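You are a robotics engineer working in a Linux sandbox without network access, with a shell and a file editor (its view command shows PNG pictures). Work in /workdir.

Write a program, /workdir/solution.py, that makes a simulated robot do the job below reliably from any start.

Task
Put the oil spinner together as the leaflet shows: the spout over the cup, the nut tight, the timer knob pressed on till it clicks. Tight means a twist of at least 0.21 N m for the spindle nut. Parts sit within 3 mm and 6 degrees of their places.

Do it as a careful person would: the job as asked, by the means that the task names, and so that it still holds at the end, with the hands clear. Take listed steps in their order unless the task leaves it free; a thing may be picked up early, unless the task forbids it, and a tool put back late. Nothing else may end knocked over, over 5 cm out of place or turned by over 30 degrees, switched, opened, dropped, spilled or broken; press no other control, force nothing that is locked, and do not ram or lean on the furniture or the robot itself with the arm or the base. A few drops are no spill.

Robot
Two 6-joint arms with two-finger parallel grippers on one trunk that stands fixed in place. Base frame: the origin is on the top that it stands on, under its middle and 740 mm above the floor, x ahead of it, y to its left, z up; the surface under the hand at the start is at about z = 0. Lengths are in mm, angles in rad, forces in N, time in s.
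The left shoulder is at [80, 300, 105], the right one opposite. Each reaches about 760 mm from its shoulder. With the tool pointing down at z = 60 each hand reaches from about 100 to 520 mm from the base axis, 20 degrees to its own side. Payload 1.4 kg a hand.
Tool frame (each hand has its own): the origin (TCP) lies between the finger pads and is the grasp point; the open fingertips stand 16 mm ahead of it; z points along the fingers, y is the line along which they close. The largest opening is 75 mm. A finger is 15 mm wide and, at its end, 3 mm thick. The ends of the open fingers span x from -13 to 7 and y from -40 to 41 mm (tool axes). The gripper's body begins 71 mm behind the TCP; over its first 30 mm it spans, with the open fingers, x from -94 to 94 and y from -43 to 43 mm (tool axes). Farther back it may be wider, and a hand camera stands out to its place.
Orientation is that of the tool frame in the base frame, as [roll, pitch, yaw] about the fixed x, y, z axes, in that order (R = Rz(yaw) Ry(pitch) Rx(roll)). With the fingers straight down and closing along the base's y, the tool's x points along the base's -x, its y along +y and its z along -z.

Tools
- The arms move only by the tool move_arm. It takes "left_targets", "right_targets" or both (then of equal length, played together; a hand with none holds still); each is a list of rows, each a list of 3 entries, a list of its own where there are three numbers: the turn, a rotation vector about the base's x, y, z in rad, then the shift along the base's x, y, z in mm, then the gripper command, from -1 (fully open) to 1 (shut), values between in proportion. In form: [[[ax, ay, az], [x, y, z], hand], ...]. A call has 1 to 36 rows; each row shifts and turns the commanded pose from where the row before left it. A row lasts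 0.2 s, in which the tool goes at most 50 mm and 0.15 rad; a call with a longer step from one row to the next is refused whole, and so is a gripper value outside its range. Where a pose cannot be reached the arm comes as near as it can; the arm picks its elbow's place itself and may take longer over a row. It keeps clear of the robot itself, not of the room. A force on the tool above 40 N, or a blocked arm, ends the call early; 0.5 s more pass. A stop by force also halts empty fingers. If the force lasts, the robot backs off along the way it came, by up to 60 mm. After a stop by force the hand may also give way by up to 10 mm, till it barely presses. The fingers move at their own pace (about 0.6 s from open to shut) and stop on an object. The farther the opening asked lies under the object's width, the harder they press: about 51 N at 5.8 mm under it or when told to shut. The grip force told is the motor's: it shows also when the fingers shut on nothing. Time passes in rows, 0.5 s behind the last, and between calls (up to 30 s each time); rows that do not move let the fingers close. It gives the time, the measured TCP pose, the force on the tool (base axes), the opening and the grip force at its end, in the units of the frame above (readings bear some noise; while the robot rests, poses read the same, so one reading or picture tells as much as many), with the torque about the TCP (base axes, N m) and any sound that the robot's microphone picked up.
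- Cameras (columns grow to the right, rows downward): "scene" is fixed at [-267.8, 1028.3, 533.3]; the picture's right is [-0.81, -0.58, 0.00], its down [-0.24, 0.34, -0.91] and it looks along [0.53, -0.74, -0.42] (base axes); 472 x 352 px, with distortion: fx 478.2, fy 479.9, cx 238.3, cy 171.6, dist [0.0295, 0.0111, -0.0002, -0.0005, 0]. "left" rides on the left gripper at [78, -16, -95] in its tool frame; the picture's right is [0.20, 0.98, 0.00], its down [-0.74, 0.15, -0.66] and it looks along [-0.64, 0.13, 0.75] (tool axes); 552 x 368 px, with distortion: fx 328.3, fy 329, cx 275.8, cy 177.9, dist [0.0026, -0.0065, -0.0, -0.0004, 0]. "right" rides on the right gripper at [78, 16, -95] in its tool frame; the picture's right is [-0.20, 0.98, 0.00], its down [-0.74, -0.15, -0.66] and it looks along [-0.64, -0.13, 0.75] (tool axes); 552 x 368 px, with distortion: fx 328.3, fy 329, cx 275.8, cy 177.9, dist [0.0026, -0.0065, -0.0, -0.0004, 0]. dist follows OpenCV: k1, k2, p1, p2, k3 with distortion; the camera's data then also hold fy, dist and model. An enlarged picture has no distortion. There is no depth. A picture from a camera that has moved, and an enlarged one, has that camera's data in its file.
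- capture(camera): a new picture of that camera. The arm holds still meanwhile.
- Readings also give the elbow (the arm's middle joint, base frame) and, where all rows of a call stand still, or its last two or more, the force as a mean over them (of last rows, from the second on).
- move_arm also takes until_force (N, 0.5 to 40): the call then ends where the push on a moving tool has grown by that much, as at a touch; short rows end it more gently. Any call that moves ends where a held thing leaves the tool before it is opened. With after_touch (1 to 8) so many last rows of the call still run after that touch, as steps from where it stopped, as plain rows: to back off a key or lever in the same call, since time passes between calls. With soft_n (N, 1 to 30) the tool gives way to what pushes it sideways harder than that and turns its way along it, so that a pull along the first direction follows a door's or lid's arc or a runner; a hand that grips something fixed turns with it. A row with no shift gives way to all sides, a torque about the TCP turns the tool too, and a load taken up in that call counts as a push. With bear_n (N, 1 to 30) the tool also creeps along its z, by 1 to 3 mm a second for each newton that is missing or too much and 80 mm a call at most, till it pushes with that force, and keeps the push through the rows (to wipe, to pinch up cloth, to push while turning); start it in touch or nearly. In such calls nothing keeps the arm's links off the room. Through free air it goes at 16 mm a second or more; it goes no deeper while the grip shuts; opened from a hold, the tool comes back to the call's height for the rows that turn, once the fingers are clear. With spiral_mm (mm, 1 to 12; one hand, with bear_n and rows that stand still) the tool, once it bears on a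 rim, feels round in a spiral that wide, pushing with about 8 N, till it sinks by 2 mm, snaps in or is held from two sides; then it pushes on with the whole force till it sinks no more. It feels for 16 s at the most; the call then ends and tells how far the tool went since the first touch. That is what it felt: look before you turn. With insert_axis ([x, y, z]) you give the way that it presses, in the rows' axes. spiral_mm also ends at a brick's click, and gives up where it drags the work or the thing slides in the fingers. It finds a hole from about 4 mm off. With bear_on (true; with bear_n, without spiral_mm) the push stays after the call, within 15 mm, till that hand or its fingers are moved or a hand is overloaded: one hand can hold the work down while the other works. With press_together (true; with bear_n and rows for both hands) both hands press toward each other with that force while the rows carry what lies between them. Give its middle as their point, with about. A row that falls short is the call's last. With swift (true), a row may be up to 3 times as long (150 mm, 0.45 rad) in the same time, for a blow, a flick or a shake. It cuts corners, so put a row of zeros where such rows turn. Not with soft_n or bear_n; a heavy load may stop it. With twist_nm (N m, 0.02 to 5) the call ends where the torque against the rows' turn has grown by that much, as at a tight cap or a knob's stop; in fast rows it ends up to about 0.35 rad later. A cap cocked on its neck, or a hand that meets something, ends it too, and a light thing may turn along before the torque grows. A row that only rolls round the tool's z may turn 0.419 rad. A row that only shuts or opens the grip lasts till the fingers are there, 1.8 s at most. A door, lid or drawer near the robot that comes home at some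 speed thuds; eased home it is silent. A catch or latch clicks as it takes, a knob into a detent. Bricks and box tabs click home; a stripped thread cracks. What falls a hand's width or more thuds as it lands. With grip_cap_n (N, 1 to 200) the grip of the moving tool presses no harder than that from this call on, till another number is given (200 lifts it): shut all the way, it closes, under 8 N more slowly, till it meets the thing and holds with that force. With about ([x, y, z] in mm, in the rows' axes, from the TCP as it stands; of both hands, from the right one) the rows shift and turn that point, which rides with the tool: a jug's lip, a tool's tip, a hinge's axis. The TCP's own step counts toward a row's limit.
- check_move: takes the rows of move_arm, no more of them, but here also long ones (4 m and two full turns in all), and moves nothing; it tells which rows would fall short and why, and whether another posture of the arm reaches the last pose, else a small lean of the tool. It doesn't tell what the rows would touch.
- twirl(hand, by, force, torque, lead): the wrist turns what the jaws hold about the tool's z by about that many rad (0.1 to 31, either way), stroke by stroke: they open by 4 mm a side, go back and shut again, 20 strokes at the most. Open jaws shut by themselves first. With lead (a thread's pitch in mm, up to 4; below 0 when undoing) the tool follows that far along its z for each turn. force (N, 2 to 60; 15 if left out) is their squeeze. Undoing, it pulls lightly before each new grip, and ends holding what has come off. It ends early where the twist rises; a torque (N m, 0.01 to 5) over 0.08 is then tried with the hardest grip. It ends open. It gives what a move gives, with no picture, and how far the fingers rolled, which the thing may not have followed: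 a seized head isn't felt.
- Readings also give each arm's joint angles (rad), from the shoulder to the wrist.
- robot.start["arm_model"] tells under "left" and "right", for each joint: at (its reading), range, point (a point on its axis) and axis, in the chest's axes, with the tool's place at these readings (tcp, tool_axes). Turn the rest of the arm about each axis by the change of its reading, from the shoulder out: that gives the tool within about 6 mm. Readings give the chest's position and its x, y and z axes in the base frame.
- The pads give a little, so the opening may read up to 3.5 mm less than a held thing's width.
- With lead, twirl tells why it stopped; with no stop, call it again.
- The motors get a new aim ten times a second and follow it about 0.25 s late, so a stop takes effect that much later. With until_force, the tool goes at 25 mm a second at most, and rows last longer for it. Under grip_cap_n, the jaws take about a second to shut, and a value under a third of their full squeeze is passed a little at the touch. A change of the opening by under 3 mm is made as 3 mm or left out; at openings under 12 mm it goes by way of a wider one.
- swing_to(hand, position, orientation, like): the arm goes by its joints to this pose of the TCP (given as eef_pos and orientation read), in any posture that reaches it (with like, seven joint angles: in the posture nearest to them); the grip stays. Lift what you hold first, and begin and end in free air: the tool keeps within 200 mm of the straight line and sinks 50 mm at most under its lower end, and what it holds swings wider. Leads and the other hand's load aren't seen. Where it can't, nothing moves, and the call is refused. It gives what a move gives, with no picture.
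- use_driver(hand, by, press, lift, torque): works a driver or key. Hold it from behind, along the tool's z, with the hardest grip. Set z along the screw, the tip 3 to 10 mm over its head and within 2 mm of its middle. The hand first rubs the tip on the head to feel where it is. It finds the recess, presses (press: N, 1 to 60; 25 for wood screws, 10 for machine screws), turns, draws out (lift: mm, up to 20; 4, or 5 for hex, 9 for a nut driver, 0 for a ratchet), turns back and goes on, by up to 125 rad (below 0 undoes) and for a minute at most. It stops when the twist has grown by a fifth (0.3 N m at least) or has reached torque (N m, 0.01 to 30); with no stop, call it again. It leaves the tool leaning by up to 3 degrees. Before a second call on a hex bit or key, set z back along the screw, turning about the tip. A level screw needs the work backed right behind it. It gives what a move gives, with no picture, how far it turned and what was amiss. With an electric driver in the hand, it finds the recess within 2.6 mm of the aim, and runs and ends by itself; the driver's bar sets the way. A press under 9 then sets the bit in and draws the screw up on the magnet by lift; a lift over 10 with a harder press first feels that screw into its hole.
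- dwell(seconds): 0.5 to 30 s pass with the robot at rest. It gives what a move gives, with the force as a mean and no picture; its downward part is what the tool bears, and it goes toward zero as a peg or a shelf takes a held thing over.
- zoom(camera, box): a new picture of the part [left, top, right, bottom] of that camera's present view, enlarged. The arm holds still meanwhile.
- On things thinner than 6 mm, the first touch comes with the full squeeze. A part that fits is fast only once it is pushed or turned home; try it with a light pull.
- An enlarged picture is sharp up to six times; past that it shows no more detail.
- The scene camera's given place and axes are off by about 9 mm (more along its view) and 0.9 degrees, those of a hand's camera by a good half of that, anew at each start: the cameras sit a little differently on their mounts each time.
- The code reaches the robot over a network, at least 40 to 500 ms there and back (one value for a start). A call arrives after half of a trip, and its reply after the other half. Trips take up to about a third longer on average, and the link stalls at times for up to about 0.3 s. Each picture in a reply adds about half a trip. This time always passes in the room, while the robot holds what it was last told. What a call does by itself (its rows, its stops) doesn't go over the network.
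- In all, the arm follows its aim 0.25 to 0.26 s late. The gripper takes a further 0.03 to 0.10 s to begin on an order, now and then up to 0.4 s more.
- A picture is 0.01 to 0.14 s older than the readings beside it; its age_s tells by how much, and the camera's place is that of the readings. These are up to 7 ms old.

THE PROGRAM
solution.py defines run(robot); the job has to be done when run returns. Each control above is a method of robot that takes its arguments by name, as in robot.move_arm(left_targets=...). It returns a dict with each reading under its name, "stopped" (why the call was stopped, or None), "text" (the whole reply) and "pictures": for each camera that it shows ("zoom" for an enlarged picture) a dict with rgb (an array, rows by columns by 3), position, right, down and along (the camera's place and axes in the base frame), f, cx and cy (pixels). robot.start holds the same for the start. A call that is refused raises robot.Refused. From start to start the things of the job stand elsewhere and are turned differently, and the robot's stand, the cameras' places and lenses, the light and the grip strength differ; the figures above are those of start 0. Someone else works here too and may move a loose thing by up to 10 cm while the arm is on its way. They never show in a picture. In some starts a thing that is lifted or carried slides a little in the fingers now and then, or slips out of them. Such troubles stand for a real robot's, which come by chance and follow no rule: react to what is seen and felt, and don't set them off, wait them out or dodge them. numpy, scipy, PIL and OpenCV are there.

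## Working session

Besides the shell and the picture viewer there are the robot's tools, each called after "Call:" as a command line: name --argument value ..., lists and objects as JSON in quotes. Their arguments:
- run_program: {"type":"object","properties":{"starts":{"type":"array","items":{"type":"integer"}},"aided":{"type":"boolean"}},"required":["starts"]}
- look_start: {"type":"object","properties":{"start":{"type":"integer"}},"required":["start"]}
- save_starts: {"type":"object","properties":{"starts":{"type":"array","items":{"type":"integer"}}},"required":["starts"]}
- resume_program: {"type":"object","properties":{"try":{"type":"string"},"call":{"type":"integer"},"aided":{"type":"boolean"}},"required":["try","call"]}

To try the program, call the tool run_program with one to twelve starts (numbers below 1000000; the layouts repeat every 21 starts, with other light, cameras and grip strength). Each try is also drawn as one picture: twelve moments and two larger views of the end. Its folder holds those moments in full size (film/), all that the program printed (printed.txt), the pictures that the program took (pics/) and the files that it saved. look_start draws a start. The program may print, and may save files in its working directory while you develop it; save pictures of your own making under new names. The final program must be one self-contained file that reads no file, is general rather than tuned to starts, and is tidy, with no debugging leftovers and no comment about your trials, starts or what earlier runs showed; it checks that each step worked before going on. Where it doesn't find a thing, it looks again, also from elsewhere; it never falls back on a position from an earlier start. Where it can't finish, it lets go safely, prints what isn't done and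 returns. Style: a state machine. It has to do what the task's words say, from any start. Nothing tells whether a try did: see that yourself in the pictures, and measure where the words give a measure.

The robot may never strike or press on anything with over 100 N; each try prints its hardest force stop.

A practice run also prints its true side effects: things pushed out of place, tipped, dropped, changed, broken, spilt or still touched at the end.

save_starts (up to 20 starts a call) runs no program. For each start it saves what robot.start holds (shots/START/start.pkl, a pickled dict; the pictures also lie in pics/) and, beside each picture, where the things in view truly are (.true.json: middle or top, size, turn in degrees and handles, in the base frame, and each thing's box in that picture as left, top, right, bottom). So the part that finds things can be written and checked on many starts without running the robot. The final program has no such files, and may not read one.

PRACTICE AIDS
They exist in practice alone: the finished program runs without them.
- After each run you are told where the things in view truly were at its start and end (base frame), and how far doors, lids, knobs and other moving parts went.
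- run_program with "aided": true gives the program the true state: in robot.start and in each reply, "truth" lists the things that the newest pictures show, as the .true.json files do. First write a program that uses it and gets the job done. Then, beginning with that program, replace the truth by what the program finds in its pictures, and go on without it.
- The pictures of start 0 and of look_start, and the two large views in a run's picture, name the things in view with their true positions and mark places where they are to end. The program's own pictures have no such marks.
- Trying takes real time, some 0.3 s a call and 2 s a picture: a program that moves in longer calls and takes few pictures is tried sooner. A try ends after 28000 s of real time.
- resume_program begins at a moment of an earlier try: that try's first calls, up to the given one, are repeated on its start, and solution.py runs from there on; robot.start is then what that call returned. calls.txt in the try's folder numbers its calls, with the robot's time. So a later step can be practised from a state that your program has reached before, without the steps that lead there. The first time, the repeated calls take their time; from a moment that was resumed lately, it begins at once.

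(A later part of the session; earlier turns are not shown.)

```bash
cd /workdir; wc -l dev/*.py solution.py; cat mk.sh; cat dev/x.py; cat dev/z_dev.py
```

```text
    36 dev/a1.py
    38 dev/a2.py
    38 dev/a3.py
    69 dev/a4.py
    29 dev/a5.py
    18 dev/a6.py
   162 dev/a_core.py
   147 dev/b_shapes.py
   267 dev/b_vision.py
   255 dev/c_world.py
   285 dev/d_motion.py
    23 dev/e1.py
    15 dev/e2.py
    53 dev/e3.py
   340 dev/e_eyes.py
   178 dev/e_plan.py
    10 dev/ed.py
   460 dev/f_task.py
    42 dev/kin.py
    20 dev/off.py
    25 dev/offl.py
    11 dev/sh0.py
     4 dev/t1.py
    17 dev/t10.py
    26 dev/t11.py
    49 dev/t12.py
     9 dev/t13.py
    12 dev/t14.py
    16 dev/t15.py
    17 dev/t16.py
     8 dev/t17.py
    10 dev/t18.py
    17 dev/t19.py
    10 dev/t2.py
    19 dev/t20.py
    17 dev/t21.py
    21 dev/t22.py
    43 dev/t23.py
    55 dev/t24.py
    10 dev/t25.py
    24 dev/t26.py
    10 dev/t27.py
    22 dev/t3.py
     9 dev/t4.py
    13 dev/t5.py
    13 dev/t6.py
    16 dev/t7.py
    15 dev/t8.py
    19 dev/t9.py
    11 dev/vis.py
     1 dev/x.py
    19 dev/x1.py
    45 dev/x2.py
    21 dev/xh.py
    99 dev/z_dev.py
  2194 solution.py
  5412 total
#!/bin/bash
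cd /workdir/dev; cat a_core.py b_shapes.py b_vision.py c_world.py d_motion.py e_eyes.py e_plan.py f_task.py z_dev.py "$@" > /workdir/solution.py; python3 -m py_compile /workdir/solution.py
LIMIT=1900


# ======== dev wrapper
import pickle,signal,time,sys,traceback,os
np.set_printoptions(precision=1,suppress=True,linewidth=190)
class Spy:
    def __init__(s,robot):
        s.r=robot;s.start=robot.start;s.Refused=robot.Refused;s.log=[('start',{},robot.start)];s.n=0;s.truth={};s.t=0;s.real=0;s.note(robot.start)
    def note(s,r):
        s.t=r.get('time',s.t)
        for t in r.get('truth',[]): s.truth[t['name'].split()[-1]]=t
    def __getattr__(s,n):
        def f(**k):
            t=time.time();r=getattr(s.r,n)(**k);s.real+=time.time()-t;s.n+=1;s.note(r);s.log.append((n,k,r))
            extra=[l for l in r['text'].split('\n')[0:] if not l.startswith(('left_','right_','time','chest','head pan','hardest','left joints','right joints','truth')) and n not in('capture','zoom')]
            if r.get('stopped') or extra or k.get('bear_n'): print(f'  #{s.n} {n} STOP',r.get('stopped'),extra)
            return r
        return f
DG=np.array([1,1,1,57.3,57.3,57.3])
def LOG(*a): print(*a)
def FORCE(arm): return f"F{np.array(arm.reply[arm.hand+'_contact_force'])} T{np.array(arm.reply[arm.hand+'_ft_torque'])*100}"
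def TRUTH(n):
    t=SPY.truth.get(n);return t and (t['centre'],t['yaw'],t['tilt'])
def save_job(job,state):
    plain=lambda o,skip:{k:v for k,v in vars(o).items() if k not in skip}
    d=dict(n=SPY.n,state=state,start=SPY.start,truth=SPY.truth,world=plain(job.world,()),arms={h:plain(a,('robot','world','rng')) for h,a in job.arms.items()},eyes=plain(job.eyes,('robot','world','arms','rng','blank')),job=plain(job,('robot','rng','world','arms','eyes','planner','plan','onward')),plan=job.plan and vars(job.plan))
    for a in d['arms'].values(): a['reply']={k:v for k,v in a['reply'].items() if k!='pictures'}
    if SPY.n>30 and not vars(job).get('press'): pickle.dump(d,open(f'st{SPY.n:04d}_{state}.pkl','wb'))
def load_job(robot):
    import glob
    t=robot.start['time'];best=None
    for f in [g for r in RESUME for g in sorted(glob.glob(f'/workdir/runs/{r}.pkl'))]:
        d=pickle.load(open(f,'rb'));a=max(d['arms'].values(),key=lambda a:a['reply']['time'])['reply']
        e=abs(a['time']-t)*.1+sum(abs(np.array(a[h+'_eef_pos'])-robot.start[h+'_eef_pos']).sum() for h in HANDS) if 'left_eef_pos' in robot.start else abs(a['time']-t)
        if best is None or e<best[0]: best=(e,d,f)
    e,d,f=best;print('RESUME',f,e)
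    SPY.start=d['start'];SPY.n=d['n'];SPY.truth=d['truth'];SPY.log=[SPY.log[0]]*(d['n']+1);job=Job(SPY)
    vars(job.world).update(d['world']);vars(job.eyes).update(d['eyes']);vars(job).update(d['job']);job.plan=d['plan'] and Plan(**d['plan'])
    for h,a in job.arms.items(): vars(a).update(d['arms'][h])
    job.onward=job.choose;job.prepare=getattr(job,d['state']);return job
RESUME=[];SPY=None;JOB=[None];PICS=[]
def truthpose(t):
    n=t['name'].split()[-1];c=np.array(t['centre'],float);y=t['yaw']*DEG
    if n=='base': return frame([c[0],c[1],0],turn(2,y))@frame([6.5,0,0])
    c[2]-=t['size'][2]/2
    if n=='drum': return frame(c,turn(2,y+PI))@frame([-19,0,0])
    return frame(c)
def terr(w,name):
    if name not in SPY.truth or name not in w.poses: return ''
    T=truthpose(SPY.truth[name]);P=w.pose(name);e=(P[:3,3]+(P[:3,2]-UP)*SHAPES[name].height/2)-T[:3,3]
    return f'err {e} tilt {tilt_of(P)/DEG:.1f}/{SPY.truth[name]["tilt"]}'+(f' yaw {wrap(yaw_of(P)-yaw_of(T))/DEG:.1f}' if name in('base','drum') else '')
def overlay(pic,fit,col,txt):
    if not hasattr(pic,'im'): pic.im=(pic.rgb**.8*255).astype(np.uint8).copy();pic.k=0;pic.n=SPY.n
    if fit:
        for u,wt in zip(pic.project(apply(fit.pose,fit.lines.points)),fit.weight): cv2.circle(pic.im,tuple(np.int32(u*8)),9,col if wt>.3 else (255,0,0),-1,cv2.LINE_AA,3)
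    pic.k+=bool(txt) or pic.k==0;cv2.putText(pic.im,f'#{pic.n}{pic.hand[0]} '+txt,(4,368-16*pic.k+8),0,.5,(255,255,0),1,cv2.LINE_AA)
    cv2.imwrite(f'o{pic.n:03d}{pic.hand[0]}.jpg',pic.im[...,::-1])
_fm=fit_model;LAST=[None]
def fit_model(*a):
    LAST[0]=_fm(*a);return LAST[0]
def _wrap(cls,name,after):
    f=getattr(cls,name)
    def g(self,*a,**k):
        r=f(self,*a,**k);after(self,r,*a,**k);return r
    setattr(cls,name,g)
def fdesc(f): return 'none' if not f else f'q{f.quality:.2f} s{f.surprise:.0f} n{f.lines.count} '+'/'.join(f'{f.share(i)*10:.0f}' if (f.lines.which==i).any() else '-' for i in range(f.lines.which.max()+1))
def _tr(s,r,pic,name,*a,**k):
    if not LAST[0] or LAST[0].lines.count<16: return overlay(pic,None,0,'')
    if r and s.world.carrier[name] is None and name not in('base',JOB[0].part): return overlay(pic,LAST[0],(255,0,255),'')
    print(f'  #{SPY.n}{pic.hand[0]} {name}',fdesc(LAST[0]),'' if r else 'REJ',terr(s.world,name) if r else '');overlay(pic,LAST[0],(255,0,255) if r else (0,128,255),name+' '+fdesc(LAST[0]))
_wrap(Eyes,'track',_tr)
def _ad(s,r,pic,name,fit): print(f'  #{SPY.n}{pic.hand[0]} NEW {name}',fdesc(fit),s.world.position(name),terr(s.world,name));overlay(pic,fit,(0,255,0),'new '+name+' '+fdesc(fit))
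_wrap(Eyes,'adopt',_ad)
_wrap(Eyes,'calibrate_mount',lambda s,r,pic:print('  mount',pic.hand,fdesc(LAST[0]),s.world.state[s.world.slots[pic.hand]][MOUNT]*[1,1,1,57,57,57]) if SPY.n<12 else 0)
def _pic(s,r,*a,**k): PICS.append((SPY.n,r.hand,s.world.snapshot(),dict(s.world.joints),dict(s.world.gap)))
_wrap(Eyes,'capture',_pic);_wrap(Eyes,'zoom',_pic)
def _state(name):
    f=getattr(Job,name)
    def g(self):
        p=self.plan;print(f'== {name} {self.part} #{SPY.n} t{SPY.t:.0f}'+(f' {p.hand} lean {np.arctan2(-p.grasp[2,0],-p.grasp[2,2])/DEG:.0f} m{p.margin:.0f} rest {None if p.rest is None else p.rest[:3,3]}' if name=='fetch' else ''));save_job(self,name);return f(self)
    setattr(Job,name,g)
for _n in 'find_spinner survey choose fetch set_down carry enter lower screw press check recover finish'.split(): _state(_n)
_wrap(Eyes,'spot_spout',lambda s,r,*a:print('  spout',r))
class Watchdog(BaseException): pass
def _alarm(*a): raise Watchdog()
def run(robot):
    global SPY
    signal.signal(signal.SIGALRM,_alarm);signal.alarm(LIMIT);t0=time.time();SPY=Spy(robot);job=None
    so=sys.stdout;sys.stdout=open('log.txt','w',buffering=1)
    try:
        job=JOB[0]=load_job(robot) if RESUME else Job(SPY);MAIN(job)
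    except BaseException: traceback.print_exc(file=sys.stdout);so.write(traceback.format_exc()[-400:])
    signal.alarm(0)
    msg=f'real {time.time()-t0:.0f}s (robot {SPY.real:.0f}) cpu {time.process_time():.0f} calls {SPY.n} pics {len(PICS)}';print(msg);so.write(msg+'\n')
    for h in HANDS: print(h,'arm',job.world.state[job.world.slots[h]][:12]/DEG*10)
    sys.stdout=so;print('left to do',job.to_do,{k:v for k,v in job.troubles.items() if v})
    pickle.dump(dict(log=SPY.log,pics=PICS,mounts=job.world.mounts),open('log.pkl','wb'))
LIMIT=900
def MAIN(job): job.run()
```

```bash
cd /workdir; cat dev/f_task.py
```

```text
# ---------------------------------------------------------------- the job

MOST_TROUBLES = 7
DRUM_PAUSE = 31.0
FORK_RISE = 12.0
NUT_PITCH = 1.3
TIGHT = 0.21


class Job:
    """The state machine: each state is a method that gives the next one, or None at the end."""

    def __init__(self, robot):
        self.robot, self.rng = robot, np.random.default_rng(1)
        start = robot.start
        mounts = {}
        for hand in HANDS:
            shot = start["pictures"][hand]
            axes = Rotation.from_matrix(np.column_stack([shot["right"], shot["down"], shot["along"]])).as_matrix()
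            mounts[hand] = inverse(tool_reading(hand, start)) @ frame(shot["position"], axes)
        self.world = World(mounts, {hand: joint_reading(hand, start) for hand in HANDS})
        self.arms = {hand: Arm(hand, robot, self.world, self.rng) for hand in HANDS}
        self.eyes = Eyes(robot, self.world, self.arms, self.rng)
        self.planner = Planner(self.world)
        self.to_do = list(ORDER)
        self.troubles = dict.fromkeys(SHAPES, 0)
        self.shunned = {name: [] for name in SHAPES}
        self.part, self.plan, self.goal = "base", None, None
        self.knob_ready, self.checked = False, True
        self.onward = self.find_spinner

    @property
    def arm(self):
        return self.arms[self.plan.hand]

    def run(self):
        state = self.prepare
        for _ in range(250):
            try:
                state = state()
            except (Trouble, self.robot.Refused) as trouble:
                print(f"{self.part}: {trouble}")
                self.troubles[self.part] += 1
                state = self.recover if self.troubles[self.part] < MOST_TROUBLES else None
            if state is None:
                break
        self.finish()

    # ---- states

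    def prepare(self):
        """Lifts both hands straight up out of whatever stands near them."""
        for hand, arm in self.arms.items():
            self.eyes.calibrate_mount(self.eyes.blank[hand])
            tool = arm.tool
            heading = np.arctan2(-tool[0, 1], tool[1, 1])
            way = ((max(tool[2, 3], 145), 6), (180, 14), (230, 27), (280, 38), (330, 50))
            arm.follow(solve(hand, np.array([frame([*tool[:2, 3], z], attitude(heading, lean * DEG))
                                             for z, lean in way])), 25)
        return self.find_spinner

    def find_spinner(self):
        """Finds the spinner and shows it to both cameras from several sides, which calibrates the arms."""
        eyes = self.eyes
        if not eyes.find(["base"], 10):
            raise Trouble("it is not to be seen")
        self.world.unexplored = SHAPES["drum"].height + 12
        for hand in sorted(HANDS, key=lambda hand: self.arms[hand].parked):
            self.arms[OTHER[hand]].park()
            apart = None
            for slopes in ((25, 50), (45, 85)):
                if eyes.view(hand, eyes.skin("base")[::5], (270, 420), slopes, apart=apart) is not None:
                    apart = self.world.camera(hand)[:3, 2]
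                    picture = eyes.capture(hand)
                    eyes.calibrate_mount(picture)
                    eyes.track_all(picture)
        self.onward = self.survey
        return self.survey

    def survey(self):
        if self.eyes.find(self.to_do, 24):
            self.world.unexplored = 55.0
        self.onward = self.choose
        return self.choose

    def choose(self):
        """Picks the next part, makes sure where it lies, and plans its way."""
        if not self.to_do:
            return None
        self.part = self.to_do[0]
        if self.part == "drum" and not self.knob_ready:
            # Beside the drum the knob may need a steeper grip than the table allows, so it waits on the timer box.
            plan = self.planner.plan("knob") if self.eyes.sure("knob") and self.troubles["knob"] < 3 else None
            self.knob_ready = plan is None or plan.rest is None
            self.part = "drum" if self.knob_ready else "knob"
        name, eyes = self.part, self.eyes
        if not eyes.find(["base", name], 12):
            raise Trouble("it is not to be seen")
        if name == "drum" and not eyes.find_spout():
            raise Trouble("its spout is not to be seen")
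        self.make_plan()
        before = self.world.pose(name)
        self.arms[OTHER[self.plan.hand]].park()
        self.arm.open()
        size = SHAPES[name].footprint
        if eyes.view(self.plan.hand, eyes.skin(name), (170 + size, 280 + 1.5 * size), (40, 85)) is not None:
            if name not in eyes.look(self.plan.hand):
                self.lose("it is no longer where it lay")
        if np.linalg.norm(to_twist(inverse(before) @ self.world.pose(name)) * [1, 1, 1, 60, 60, 0]) > 5:
            self.make_plan()
            self.arms[OTHER[self.plan.hand]].park()
        return self.fetch

    def fetch(self):
        """Closes in on the part under the camera's eye, grips it and lifts it."""
        name, arm, world, shape = self.part, self.arm, self.world, SHAPES[self.part]
        arm.open(open_gap(name, 16))
        self.shunned[name].append((arm.hand, self.plan.grasp))
        arm.go(world.pose(name) @ self.plan.grasp @ frame(-APPROACH * UP))
        for back, tolerance in ((14, 3.0), (0, 1.6)):
            if name not in self.eyes.look(arm.hand):
                self.lose("it is no longer where it lay")
            arm.settle(world.pose(name) @ self.plan.grasp @ frame(-back * UP), spread(tolerance, 1.2 * tolerance))
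        self.eyes.look(arm.hand)
        arm.settle(world.pose(name) @ self.plan.grasp, spread(1.6, 2.0))
        arm.close(shape.squeeze)
        world.hand_over(name, arm.hand)
        world.loosen(name, world.about_pads(name, spread(2, 3)))
        self.check_grip()
        self.lift()
        self.check_grip()
        if name not in self.eyes.look(arm.hand) and name == "drum":
            self.lose("it did not come along")
        self.shunned[name].pop()
        return self.carry if self.plan.rest is None else self.set_down

    def set_down(self):
        """Puts the part on a resting place, from where it can be taken in a better way."""
        name, arm, world = self.part, self.arm, self.world
        rest = self.plan.rest
        poses, margins = self.planner.resting_poses(arm.hand, name, rest)
        if margins.max() <= 0:
            raise Trouble("the arm cannot set it down there")
        self.goal = inverse(world.pose("base")) @ poses[roomiest(margins)]
        if rest[2, 3] > 2 * BOARD:
            self.approach(LIFT / 3)
            self.align(LIFT / 3, (1.8, 2.0, 12.0))
            self.descend(-2.5)
        else:
            arm.go(self.tool_for(LIFT))
            self.check_grip()
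            self.eyes.look(arm.hand)
            self.bring(10, (3.0, 1.5, 5.0))
            self.touch_down(18)
        self.release(None, 16)
        world.loosen(name, np.diag(spread(2, 1) ** 2))
        return self.choose

    def carry(self):
        """Brings the part over its seat and lines it up there."""
        name, arm, shape = self.part, self.arm, SHAPES[self.part]
        poses, margins = self.planner.seating_poses(arm.hand, name)
        if margins.max() <= 0:
            raise Trouble("it cannot be seated as it is held")
        self.goal, self.checked = poses[roomiest(margins)], False
        self.approach(shape.hover)
        if name == "drum":
            self.align(shape.hover, (3.0, 1.5, 2.0))
            arm.line(self.tool_for(DRUM_PAUSE), 14)
            self.observe()
        return self.enter

    def enter(self):
        """Lines the part up and lowers it past the edge that it must clear; where it lands on that, it tries anew."""
        name, shape = self.part, SHAPES[self.part]
        edge = FORK_RISE if name == "drum" else shape.hover - HOVER
        above, goal = DRUM_PAUSE if name == "drum" else edge + 5, self.goal
        for attempt in range(7):
            aside = (attempt > 1) * shape.play[0] * turn(2, 2.4 * attempt)[0]
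            self.goal = shifted(goal, aside)
            self.align(above, shape.play)
            self.goal = goal
            self.descend(-3 if name == "drum" else edge - 9)
            self.watch()
            LOG("entered", self.miss(edge) * DG)
            if self.miss(edge)[2] < (-7 if name == "drum" else -3.7):
                return self.press if name == "knob" else self.lower
            self.check_grip()
            self.arm.line(shifted(self.arm.tool, -self.miss(above)[2] * UP), 8)
            self.arm.touching = False
        raise Trouble("it does not go in")

    def lower(self):
        """Lowers the part onto its seat, or as far down the spindle as the fingers reach, and lets go."""
        name, arm, shape = self.part, self.arm, SHAPES[self.part]
        if shape.entry == SPINDLE_TOP and name not in ("drum", "nut"):
            rises = np.arange(0, shape.fall + 1)
            joints = arm.solve(np.array([self.tool_for(rise) for rise in rises]))
            free = self.world.clearance(arm.hand, joints, open_gap(name, 8), ignore=["base"])
            rise = rises[np.argmax(np.append(free[:-1] > 5, True))]
            arm.line(self.tool_for(rise or -2), 10)
            LOG("lowered", rise, self.miss(rise) * DG, FORCE(arm))
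            if self.miss(rise)[2] > 6:
                raise Trouble("it sticks on the spindle")
        self.release("base", 8 if shape.fall else 14, min(shape.hover, 60) if name == "drum" else shape.hover)
        return self.screw if name == "nut" else self.check

    def screw(self):
        """Turns the nut down stroke by stroke. A light grip slips on it once it is tight, which spares the thread."""
        world, shape = self.world, SHAPES["nut"]
        self.plan.hand, lean, first, last = self.planner.stroke()
        LOG("stroke", self.plan.hand, lean / DEG, first / DEG, last / DEG)
        arm, gap, squeeze, twists = self.arm, open_gap("nut", 14), 13.0, []

        def grips(headings, rise=0.0):
            middle = [*world.position("base")[:2], world.position("nut")[2] + shape.grip_height + rise]
            return frame(middle, attitude(headings, lean)) @ frame(-PAD)

        self.arms[OTHER[arm.hand]].park()
        arm.open(gap)
        arm.go(grips(first, 24))
        for stroke in range(36):
            if stroke % 4 == 0 and "nut" not in self.eyes.look(arm.hand):
                world.loosen("nut", np.diag(spread([1, 1, 3], 1) ** 2))
                if "nut" not in self.eyes.look(arm.hand):
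                    self.lose("it is not on the spindle")
            arm.settle(grips(first), spread([3, 3, 2.5], 4))
            arm.touching = True
            arm.close(squeeze)
            self.check_grip()
            arm.follow(arm.solve(grips(np.linspace(first, last, 14)[1:], -1)), 46)
            twists.append(arm.reply[arm.hand + "_ft_torque"][2])
            LOG("turn", stroke, squeeze, self.miss(0)[:3], FORCE(arm), offset(arm.tool, grips(last)) * DG, TRUTH("nut"))
            arm.open(gap)
            arm.touching = False
            down = self.miss(0)[2] < 2.5
            if down and twists[-1] - min(twists[:3] + [0.1]) > 1.5 * TIGHT:
                arm.line(grips(last, 24))
                arm.withdraw()
                return self.check
            sunk = np.clip(self.miss(0)[2], 0, NUT_PITCH * (first - last) / (2 * PI))
            squeeze += 2.0 * (sunk < 0.2)
            world.poses["nut"] = shifted(world.poses["nut"], -sunk * UP)
            world.loosen("nut", np.diag(spread([0.1, 0.1, 0.5], 0.2) ** 2))
            arm.follow(arm.solve(grips(np.linspace(last, first, 14)[1:])), 46)
        raise Trouble("it does not get tight")

    def press(self):
        """Pushes the knob straight down, harder and harder, until it clicks."""
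        arm = self.arm
        joints, middle = arm.joints, apply(self.world.poses["knob"], [10 * UP])[0]
        arm.sounds = ""
        for force in range(8, 37, 4):
            arm.push(joints, middle, force)
            LOG("push", force, self.miss(0) * DG, FORCE(arm))
            clicked = "snap" in arm.sounds or "click" in arm.sounds
            if clicked:
                break
        arm.push(joints, middle, 0)
        if not clicked:
            raise Trouble("it does not click")
        self.release("base", 14, SHAPES["knob"].hover + 8)
        return self.check

    def check(self):
        """Makes sure that the part sits in its place."""
        name, world, eyes = self.part, self.world, self.eyes
        shape = SHAPES[name]
        seat = frame(shape.seat, self.goal[:3, :3])
        world.put(name, world.pose("base") @ seat, spread([2, 2, 4], 2.5), "base")
        top = apply(world.pose(name), lathe((shape.radius, shape.height + 2), steps=12))
        seen = False
        for hand in (self.plan.hand, OTHER[self.plan.hand], self.plan.hand):
            if hand != self.plan.hand or seen:
                self.arms[OTHER[hand]].park()
            if eyes.view(hand, top, (200 + shape.radius, 340 + shape.radius), (35, 80)) is not None:
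                seen |= name in eyes.look(hand, top, 60)
            miss = to_twist(inverse(seat) @ world.poses[name])
            LOG("CHECK", name, seen, miss * DG)
            if seen and np.linalg.norm(miss[:3]) < 6 and np.linalg.norm(miss[3:6 if name == "drum" else 5]) < 4.5 * DEG:
                self.to_do.remove(name)
                self.checked = True
                return self.choose
        self.checked = True
        if not seen:
            self.lose("it is not to be seen in its place")
        raise Trouble("it does not sit right")

    def recover(self):
        """After a trouble: tries again with a part that is still in the fingers, else frees the hands."""
        name, world = self.part, self.world
        for arm in self.arms.values():
            arm.touching = False
        if world.carrier.get(name) in HANDS:
            self.check_grip()
            self.lift()
            if self.troubles[name] % 3 == 0:
                self.plan.rest = self.planner.resting_places(name)[0]
            return self.carry if self.plan.rest is None else self.set_down
        for arm in self.arms.values():
            arm.open(min(arm.gap + 20, FULL_GAP))
            arm.withdraw()
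        if name != "base" and name in world.poses and np.linalg.norm(self.from_seat()[:2]) < 12 and not self.checked:
            return self.screw if name == "nut" else self.check
        return self.onward

    def finish(self):
        """Takes the hands clear, and tells how things stand."""
        for arm in self.arms.values():
            try:
                arm.open(min(arm.gap + 20, FULL_GAP))
                arm.withdraw()
                arm.park()
            except (Trouble, self.robot.Refused) as trouble:
                print(trouble)
        print("Not done: " + ", ".join(self.to_do) if self.to_do else "The oil spinner is put together.")

    # ---- steps within states

    def make_plan(self):
        self.plan = self.planner.plan(self.part, shunned=self.shunned[self.part])
        if self.plan is None:
            raise Trouble("no arm can bring it to its place")

    def lose(self, why):
        """Gives up the belief about where the part is; it will be looked for on the table, from there on."""
        world, name = self.world, self.part
        world.put(name, frame([*world.position(name)[:2], BOARD / 2], turn(2, yaw_of(world.pose(name)))), lying_doubt(name, 12))
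        self.eyes.evidence[name] = 0.0
        raise Trouble(why)

    def in_fingers(self):
        LOG("gap", self.arm.gap, self.arm.reply[self.arm.hand + "_gripper_force"])
        if self.part == "drum":
            return self.arm.gap < 7 and self.eyes.sure("drum")
        return abs(self.arm.gap - SHAPES[self.part].grip_width + 1.5) < 6

    def check_grip(self):
        if not self.in_fingers():
            self.lose("it is not in the fingers")

    def from_seat(self):
        return (inverse(self.world.pose("base")) @ self.world.pose(self.part))[:3, 3] - SHAPES[self.part].seat

    def lift(self):
        """Raises the held part off what it stands on, or off the spindle."""
        shape = SHAPES[self.part]
        away = self.from_seat()
        rise = shape.hover - away[2] if np.linalg.norm(away[:2]) < 12 else LIFT * (away[2] + shape.seat[2] < 70)
        if rise > 3:
            self.arm.line(shifted(self.arm.tool, rise * UP), 10)

    def approach(self, rise):
        """Brings the part to some height over its goal, once a camera has shown the spinner to be where it was."""
        arm, world = self.arm, self.world
        outward = world.pose("base")[:3, 0] * np.sign(round(self.goal[0, 3]))
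        for ups in ((70, 50, 30, 15, 0), (0, 8, 20))[int(self.goal[2, 3] + rise > SPINDLE_TOP):]:
            standoffs = np.array([shifted(self.tool_for(rise + up), out * outward) for up in ups for out in (0, 15)])
            joints = arm.solve(standoffs)
            free = np.minimum(world.clearance(arm.hand, joints, held=arm.held()), 500 * joint_room(joints))
            if not arm.travel(joints[free.clip(None, 20).argmax()]):
                self.arms[OTHER[arm.hand]].park()
                arm.go(standoffs[free.argmax()])
            self.check_grip()
            world.loosen(self.part, world.about_pads(self.part, spread(1, 1.5)))
            if "base" not in self.eyes.look(arm.hand):
                self.find_base()
        self.observe()

    def find_base(self):
        self.eyes.evidence["base"] = min(self.eyes.evidence["base"], 0.7)
        if not self.eyes.find(["base"], 10):
            raise Trouble("the spinner is not to be seen")

    def tool_for(self, rise):
        """The tool's pose that holds the part at some height over its goal."""
        return self.world.pose("base") @ shifted(self.goal, rise * UP) @ inverse(self.world.poses[self.part])

    def miss(self, rise):
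        """How far the part is from that pose, as a twist in the spinner's axes."""
        return offset(inverse(self.world.pose("base")) @ self.world.pose(self.part), shifted(self.goal, rise * UP))

    def work_points(self):
        """Points on the part and on what it is about to meet."""
        shape, base = SHAPES[self.part], self.world.pose("base")
        if self.part == "drum" and self.miss(0)[2] < 2 * DRUM_PAUSE:
            spout = apply(self.world.pose("drum"), block(np.linspace(98, 128, 6), (-7, 7), (3, 15)))
            return np.vstack([spout, apply(base, block([-100], (-10, 10), np.linspace(88, 103, 4))),
                              apply(base, lathe((95, 70), (95, 125), steps=6))])
        entry = apply(base @ self.goal, lathe((6, shape.entry - shape.seat[2] - 2), steps=12))
        return np.vstack([self.eyes.skin(self.part)[::2], apply(base @ self.goal, shape.skin[::4]), entry])

    def observe(self, apart=None):
        """Sends the free hand to watch the work from the side."""
        size = min(SHAPES[self.part].footprint, 60)
        if apart is None:
            apart = self.world.position(self.part) - self.world.camera(self.plan.hand)[:3, 3]
        self.eyes.view(OTHER[self.plan.hand], self.work_points(), (190 + 1.5 * size, 330 + 1.5 * size), (5, 45),
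                       apart=apart / np.linalg.norm(apart), margin=30)
        return self.watch()

    def watch(self):
        """Looks at the work with both cameras; gives the names of what was seen."""
        return {*self.eyes.look(self.plan.hand), *self.eyes.look(OTHER[self.plan.hand], self.work_points(), 25)}

    def bring(self, rise, play):
        """Puts the held part at some height over its goal, as well as the readings tell."""
        tolerance = spread([play[0], play[0], 2.5], [play[1], play[1], play[2]])
        self.arm.settle(self.world.pose("base") @ shifted(self.goal, rise * UP), tolerance, self.world.poses[self.part])
        return tolerance

    def align(self, rise, play):
        """Corrects the held part's pose until the cameras show it straight over its goal."""
        world = self.world
        for attempt in range(7):
            tolerance = self.bring(rise, play)
            seen = self.watch()
            self.check_grip()
            if not self.eyes.sure("base"):
                raise Trouble("the spinner is no longer where it stood")
            covariance = world.expect("base", self.part)[1]
            doubt = np.sqrt(np.diag(covariance)) / tolerance
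            LOG("align", self.miss(rise) * DG, "doubt", doubt * tolerance * DG, sorted(seen))
            doubt = doubt[[0, 1, 5] if self.part == "drum" else [0, 1]].max()
            if (doubt > 0.7 or self.part not in seen) and attempt in (0, 2, 4):
                self.observe(world.camera(OTHER[self.plan.hand])[:3, 2])
            elif self.part in seen and np.linalg.norm(self.miss(rise) / tolerance) < 1.4 + attempt / 6:
                return
        raise Trouble("it does not line up")

    def descend(self, rise, pace=8.0):
        """Lowers the hand straight down, which leaves its sideways joints at rest."""
        self.arm.touching = True
        self.arm.line(shifted(self.arm.tool, -self.miss(rise)[2] * UP), pace)
        LOG("descend", rise, self.miss(rise) * DG, FORCE(self.arm))

    def touch_down(self, depth):
        """Lowers the hand in small steps until what it holds is borne from below, by depth at most."""
        arm, start = self.arm, self.arm.tool
        arm.touching = True
        for step in np.arange(6, depth + 1, 3):
            arm.line(shifted(start, -step * UP), 5)
            lag = arm.tool[2, 3] - start[2, 3] + step
            LOG("touch", step, f"lag {lag:.1f}", self.miss(0) * DG, FORCE(self.arm))
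            if lag > 4.5:
                return

    def release(self, carrier, slack, rise=None):
        """Opens the fingers and takes them away, straight up to some height if one is given."""
        name, arm = self.part, self.arm
        lift = 0 if rise is None else -self.miss(rise)[2]
        arm.open(open_gap(name, slack))
        arm.touching = False
        arm.bias[:] = 0
        self.world.hand_over(name, carrier)
        if lift:
            arm.line(shifted(arm.tool, lift * UP), 14)
        arm.withdraw()
```

```bash
cd /workdir; cat dev/d_motion.py
```

```text
# ---------------------------------------------------------------- moving

STIFFNESS = np.array([80.0, 80.0, 80.0, 10.0, 10.0, 10.0])
FRICTION = np.array([4.5, 4.5, 4.5, 9.0, 8.5, 11.0]) / 1000
FRICTION_PER_TORQUE = np.array([0.0, 1.9, 1.85, 6.0, 15.0, 0.0]) / 1000
JOINT_SCATTER = 0.003
JOINT_CHOICES = np.arange(1, 64)[:, None] >> np.arange(6) & 1


class Trouble(Exception):
    """A step did not go as planned."""


def joint_reading(hand, reply):
    """The joint angles; the reading of the pose tells them more finely than their own."""
    raw, side = reply[hand + "_joint angles"], SIDE[hand]
    coarse = np.array([-side * raw[0], raw[1], raw[3], raw[4], side * (raw[5] - PI / 2), side * raw[6]])
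    fine = solve(hand, tool_reading(hand, reply))
    return fine if abs(fine - coarse).max() < 0.01 else coarse


def tool_reading(hand, reply):
    return frame(reply[hand + "_eef_pos"], Rotation.from_euler("xyz", reply[hand + "_orientation"]).as_matrix())


def between(start, end, count):
    """Poses on the straight way from one pose to another."""
    shares = np.linspace(0, 1, count)[:, None]
    spin = Rotation.from_matrix(end[:3, :3] @ start[:3, :3].T).as_rotvec()
    return frame(start[:3, 3] + shares * (end[:3, 3] - start[:3, 3]),
                 Rotation.from_rotvec(shares * spin).as_matrix() @ start[:3, :3])


def offset(poses, goal):
    """How far poses are from a goal: the shift of the origin and the turn, in the outer frame's axes."""
    spin = Rotation.from_matrix(poses[..., :3, :3] @ goal[:3, :3].T).as_rotvec()
    return np.concatenate([poses[..., :3, 3] - goal[:3, 3], spin], -1)


def steps_of(poses):
    return (Rotation.from_matrix(poses[1:, :3, :3] @ np.swapaxes(poses[:-1, :3, :3], 1, 2)).as_rotvec(),
            np.diff(poses[:, :3, 3], axis=0))


class Arm:
    """One arm. Its joints are soft and sticky, so each command leads the wanted angle by the friction."""

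    def __init__(self, hand, robot, world, rng):
        self.hand, self.robot, self.world, self.rng = hand, robot, world, rng
        self.command = world.joints[hand].copy()
        self.bias, self.extra_friction, self.command_doubt = np.zeros((3, 6))
        self.sounds = ""
        self.grip, self.touching, self.leaning = -1.0, False, 0
        self.reply = robot.start
        self.home = solve(hand, frame([230, 370 * SIDE[hand], 420], attitude(0.4 * SIDE[hand], 72 * DEG)))

    @property
    def joints(self):
        return self.world.joints[self.hand]

    @property
    def tool(self):
        return self.world.tool(self.hand)

    @property
    def gap(self):
        return self.world.gap[self.hand]

    def solve(self, pose):
        return self.world.solve(self.hand, pose)

    def yielding(self, q):
        """How far a command must lead the joints to bear the load, and how much more it takes to move them."""
        bare, loaded = (gravity_torques(self.hand, q, load) for load in ((0, np.zeros(3)), self.world.load(self.hand)))
        return self.bias + (bare - loaded) / STIFFNESS, FRICTION + FRICTION_PER_TORQUE * abs(loaded) + self.extra_friction

    def slopes(self, measure):
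        """Some measure of the tool's pose, and how it changes with each joint."""
        values = measure(self.world.forward(self.hand, self.joints + 1e-4 * np.vstack([np.zeros(6), np.eye(6)])))
        return values[0], (values[1:] - values[0]).T / 1e-4

    def send(self, commands, **options):
        """Plays joint commands."""
        commands = np.vstack([self.command, np.clip(commands, JOINT_LOW + 0.003, JOINT_HIGH - 0.003)])
        rows, aims = [], []
        for index, (spin, shift) in enumerate(zip(*steps_of(forward(self.hand, commands)))):
            parts = int(max(np.linalg.norm(spin) / 0.148, np.linalg.norm(shift) / 49)) + 1
            rows += [[(spin / parts).tolist(), (shift / parts).tolist(), self.grip]] * parts
            aims += list(np.linspace(commands[index], commands[index + 1], parts + 1)[1:])
        before = self.joints
        for first in range(0, len(rows), 36):
            self.reply = self.robot.move_arm(**{self.hand + "_targets": rows[first:first + 36]}, **options)
            for hand in HANDS:
                self.world.read(hand, joint_reading(hand, self.reply), self.reply[hand + "_finger_gap"])
            text = self.reply["text"]
            self.sounds += " ".join(re.findall(r"heard: (.*)", text))
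            self.command = aims[first:first + 36][-1]
            short = re.search(r"out of reach.*?row (\d+)", text)
            if self.reply["stopped"] or short:
                self.command = aims[first + int(short[1]) - 1] if short else self.joints + self.yielding(self.joints)[0]
                self.command_doubt[:] = 0.04 ** 2
                raise Trouble(f"the {self.hand} arm stopped: {self.reply['stopped'] or 'out of reach'}")
            leant = re.search(self.hand + r" [\w ]*leant on something, up to (\d+)", text)
            if leant and int(leant[1]) > self.leaning + 2:
                self.leaning = int(leant[1])
                raise Trouble(f"the {self.hand} arm met something")
            self.leaning *= bool(leant)
        if not self.touching:
            self.learn(commands, self.joints - before)

    def learn(self, commands, moved):
        """Learns from the lag that a free move has left. After a stop, the robot's own aim is what is in doubt."""
        way = np.zeros(6)
        for step in np.diff(commands, axis=0):
            way = np.where(abs(step) > 0.001, np.sign(step), way)
        sag, friction = self.yielding(self.joints)
        lag = self.command - self.joints - sag
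        slid = moved * way > JOINT_SCATTER
        news = np.where(slid, lag - friction * way, lag - np.clip(lag, -friction, friction))
        blame = self.command_doubt / (self.command_doubt + 0.006 ** 2)
        self.command = self.command - blame * news
        self.command_doubt *= 1 - blame * slid
        self.bias += 0.3 * (1 - blame) * news
        self.extra_friction += 0.06 * (1 - blame) * slid * way * news.clip(-0.01, 0.01)
        self.extra_friction = self.extra_friction.clip(-0.6 * FRICTION, 3 * FRICTION)

    def commands_for(self, path, pace):
        """Commands that take the joints along a path at up to pace mm a row, eased at both ends."""
        spins, shifts = steps_of(forward(self.hand, path))
        cost = np.max([np.linalg.norm(spins, axis=1) * 310, np.linalg.norm(shifts, axis=1),
                       abs(np.diff(path, axis=0)).max(1) * 250], axis=0) / pace + 1e-6
        marks = np.concatenate([[0], np.cumsum(cost)])
        count = int(np.ceil(marks[-1])) + 2
        index = np.arange(count)
        speed = np.minimum(np.minimum(index + 1, count - index), 3.0)
        times = np.concatenate([[0], np.cumsum(speed)]) / speed.sum() * marks[-1]
        wanted = np.column_stack([np.interp(times, marks, path[:, k]) for k in range(6)])
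        still = np.ptp(path, axis=0) < JOINT_SCATTER
        wanted[:, still] = path[0, still]
        sag, friction = self.yielding(wanted)
        leads = [np.clip((self.command - wanted[0] - sag[0]) / friction[0], -1, 1) * ~still]
        for step in np.diff(wanted, axis=0):
            leads.append(np.clip(leads[-1] + step / 0.001, -1, 1))
        commands = wanted + sag + friction * leads
        return np.vstack([commands[1:], commands[-1]])

    def follow(self, path, pace=40.0):
        self.send(self.commands_for(np.vstack([self.joints, path]), pace))

    def line(self, pose, pace=15.0):
        path = self.solve(between(self.tool, pose, 12))[1:]
        if joint_room(path[2:]).min() < 0:
            raise Trouble(f"the {self.hand} arm cannot reach there")
        self.follow(path, pace)

    def settle(self, goal, tolerance, held=np.eye(4), tries=8):
        """Brings a frame that rides with the tool to a goal, within a tolerance (a twist) if it can.

        Every joint that moves comes to rest a little off, so the last corrections use as few as will do.
        """
        if np.linalg.norm(offset(self.tool @ held, goal) / np.maximum(spread(9, 5), tolerance)) > 1:
            self.line(goal @ inverse(held))
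        for attempt in range(tries):
            miss, slopes = self.slopes(lambda tools: offset(tools @ held, goal) / tolerance)
            LOG("  settle", miss * tolerance * DG)
            if miss @ miss < 1 + attempt / 8:
                return
            slopes = slopes * JOINT_CHOICES[:, None]
            back = np.swapaxes(slopes, 1, 2)
            steps = -np.linalg.solve(back @ slopes + 40 * np.eye(6), back @ miss[:, None])
            left = ((miss + (slopes @ steps)[..., 0]) ** 2).sum(1) + JOINT_SCATTER ** 2 * (slopes ** 2).sum((1, 2))
            step = steps[np.argmin(left + 100 * (joint_room(self.joints + steps[..., 0]) < 0.004)), :, 0]
            sag, friction = self.yielding(self.joints)
            self.send([self.joints + step + sag + friction * np.sign(step.round(4))] * 2)

    def push(self, joints, point, force):
        """Presses a point of the tool straight down with some force, from joint angles at which it just touches."""
        lead = -force / 1000 * self.slopes(lambda tools: apply(tools, [point])[:, 0])[1][2] / STIFFNESS
        sag, friction = self.yielding(joints)
        command = joints + sag + lead + np.clip(lead, -friction, friction)
        self.send([(self.command + command) / 2, command, command])

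    def open(self, gap=FULL_GAP):
        grip = float(np.clip(1 - 2 * gap / FULL_GAP, -1, 1))
        if grip != self.grip:
            self.grip = grip
            self.send([self.command])

    def close(self, force):
        self.grip = 1.0
        for _ in range(3):
            gap = self.gap
            self.send([self.command] * 2, grip_cap_n=float(force))
            if self.reply[self.hand + "_gripper_force"] > 0.6 * min(force, 40) or abs(self.gap - gap) < 0.3:
                return

    def held(self):
        name = self.world.held(self.hand)
        return name and (name, self.world.poses[name])

    def clear_path(self, start, end, margin, floor):
        """Whether the straight way between two joint poses keeps the margin; its ends may be tighter."""
        path = np.linspace(start, end, int(abs(end - start).max() / 0.045) + 3)
        held = self.held()
        if held and (self.world.forward(self.hand, path) @ held[1])[:, 2, 2].min() < np.cos((14 if held[0] == "drum" else 35) * DEG):
            return False
        if self.world.clearance(self.hand, path[len(path) // 4::max(len(path) // 4, 1)], held=held, floor=-50).min() < 0:
            return False
        clearance = self.world.clearance(self.hand, path, held=held, floor=floor)
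        gone = abs(path - start).max(1), abs(path - end).max(1)
        wanted = np.minimum(margin, np.minimum(clearance[0] - 2.5 + 40 * gone[0], clearance[-1] - 2.5 + 40 * gone[1]))
        return bool((clearance >= wanted).all())

    def route(self, goal, floor, margin=18.0):
        """Joint poses that lead to a goal round the obstacles, or None."""
        start, held = self.joints, self.held()
        if self.clear_path(start, goal, margin, floor):
            return [start, goal]
        count = 1500
        swing = self.rng.uniform(min(start[0], goal[0]) - 0.4, max(start[0], goal[0]) + 0.4, count)
        reach, heading = self.rng.uniform(150, 540, count), swing + self.rng.normal(0, 0.6, count)
        places = root(self.hand) + np.column_stack([reach * np.cos(swing), reach * np.sin(swing),
                                                    self.rng.uniform(20, 340, count)])
        if held:
            rot = inverse(held[1])[:3, :3]
            rot = turn(2, heading - np.arctan2(-rot[0, 1], rot[1, 1])) @ turn(1, -self.rng.normal(0, 0.1, count)) @ rot
        else:
            rot = attitude(heading, self.rng.uniform(0, 1.3, count))
        vias = self.solve(frame(places, rot))
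        mixes = start + self.rng.random((count, 1)) * (goal - start) + self.rng.normal(0, 0.3, (count, 6))
        vias = np.vstack([vias, mixes])
        vias = vias[joint_room(vias) > 0.08]
        vias = vias[np.argsort(np.linalg.norm(vias - start, axis=1) + np.linalg.norm(vias - goal, axis=1))[:700]]
        vias = vias[self.world.clearance(self.hand, vias, held=held, floor=floor) > margin + 4]
        vias = np.vstack([vias[:25], vias[25::max(len(vias) // 50, 1)]])
        from_start, to_goal = [], []
        for via in vias:
            first, second = self.clear_path(start, via, margin, floor), self.clear_path(via, goal, margin, floor)
            if first and second:
                return [start, via, goal]
            from_start += [via] * first
            to_goal += [via] * second
        pairs = sorted(((a, b) for a in from_start for b in to_goal), key=lambda pair: np.linalg.norm(pair[0] - pair[1]))
        return next(([start, a, b, goal] for a, b in pairs[:60] if self.clear_path(a, b, margin, floor)), None)

    def travel(self, goal, floor=None):
        """Goes to joint angles through free air; tells whether it found a way."""
        floor = max(self.world.unexplored, 30.0) if floor is None else floor
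        route = self.route(goal, floor) or self.route(goal, floor, 8.0)
        if route:
            path = np.vstack([np.linspace(a, b, 12)[1:] for a, b in zip(route, route[1:])])
            self.follow(path, 28.0 if self.world.held(self.hand) else 42.0)
        return bool(route)

    def withdraw(self):
        """Backs away from what is near, by the freest of a few short ways."""
        for _ in range(4):
            start, tool = self.joints, self.tool
            if self.world.clearance(self.hand, start[None], held=self.held())[0] > 18:
                return
            shifts = [30 * (up * UP - back * tool[:3, 2]) for up, back in ((1, 0), (0.6, 0.6), (0, 1), (-0.3, 1.2))]
            paths = [self.solve(between(tool, shifted(tool, shift), 7)) for shift in shifts]
            paths += [np.linspace(start, start + step, 7) for step in ([0, -0.09, 0, 0, 0, 0], [0, 0, -0.1, 0, 0, 0])]
            paths = [path for path in paths if joint_room(path[3:]).min() > 0.005]
            if not paths:
                return
            free = [self.world.clearance(self.hand, path[1:], held=self.held()) for path in paths]
            self.follow(paths[int(np.argmax([row.min() + 0.2 * min(row[-1], 20) for row in free]))][1:], 12)

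    def go(self, pose):
        goal = self.solve(pose)
        if joint_room(goal) < 0.01 or not self.travel(goal):
            raise Trouble(f"the {self.hand} arm finds no free way")

    @property
    def parked(self):
        return abs(self.home - self.joints).max() < 0.1

    def park(self):
        if not self.parked and not self.travel(self.home):
            self.withdraw()
            if not self.travel(self.home):
                raise Trouble(f"the {self.hand} arm finds no way back")
```

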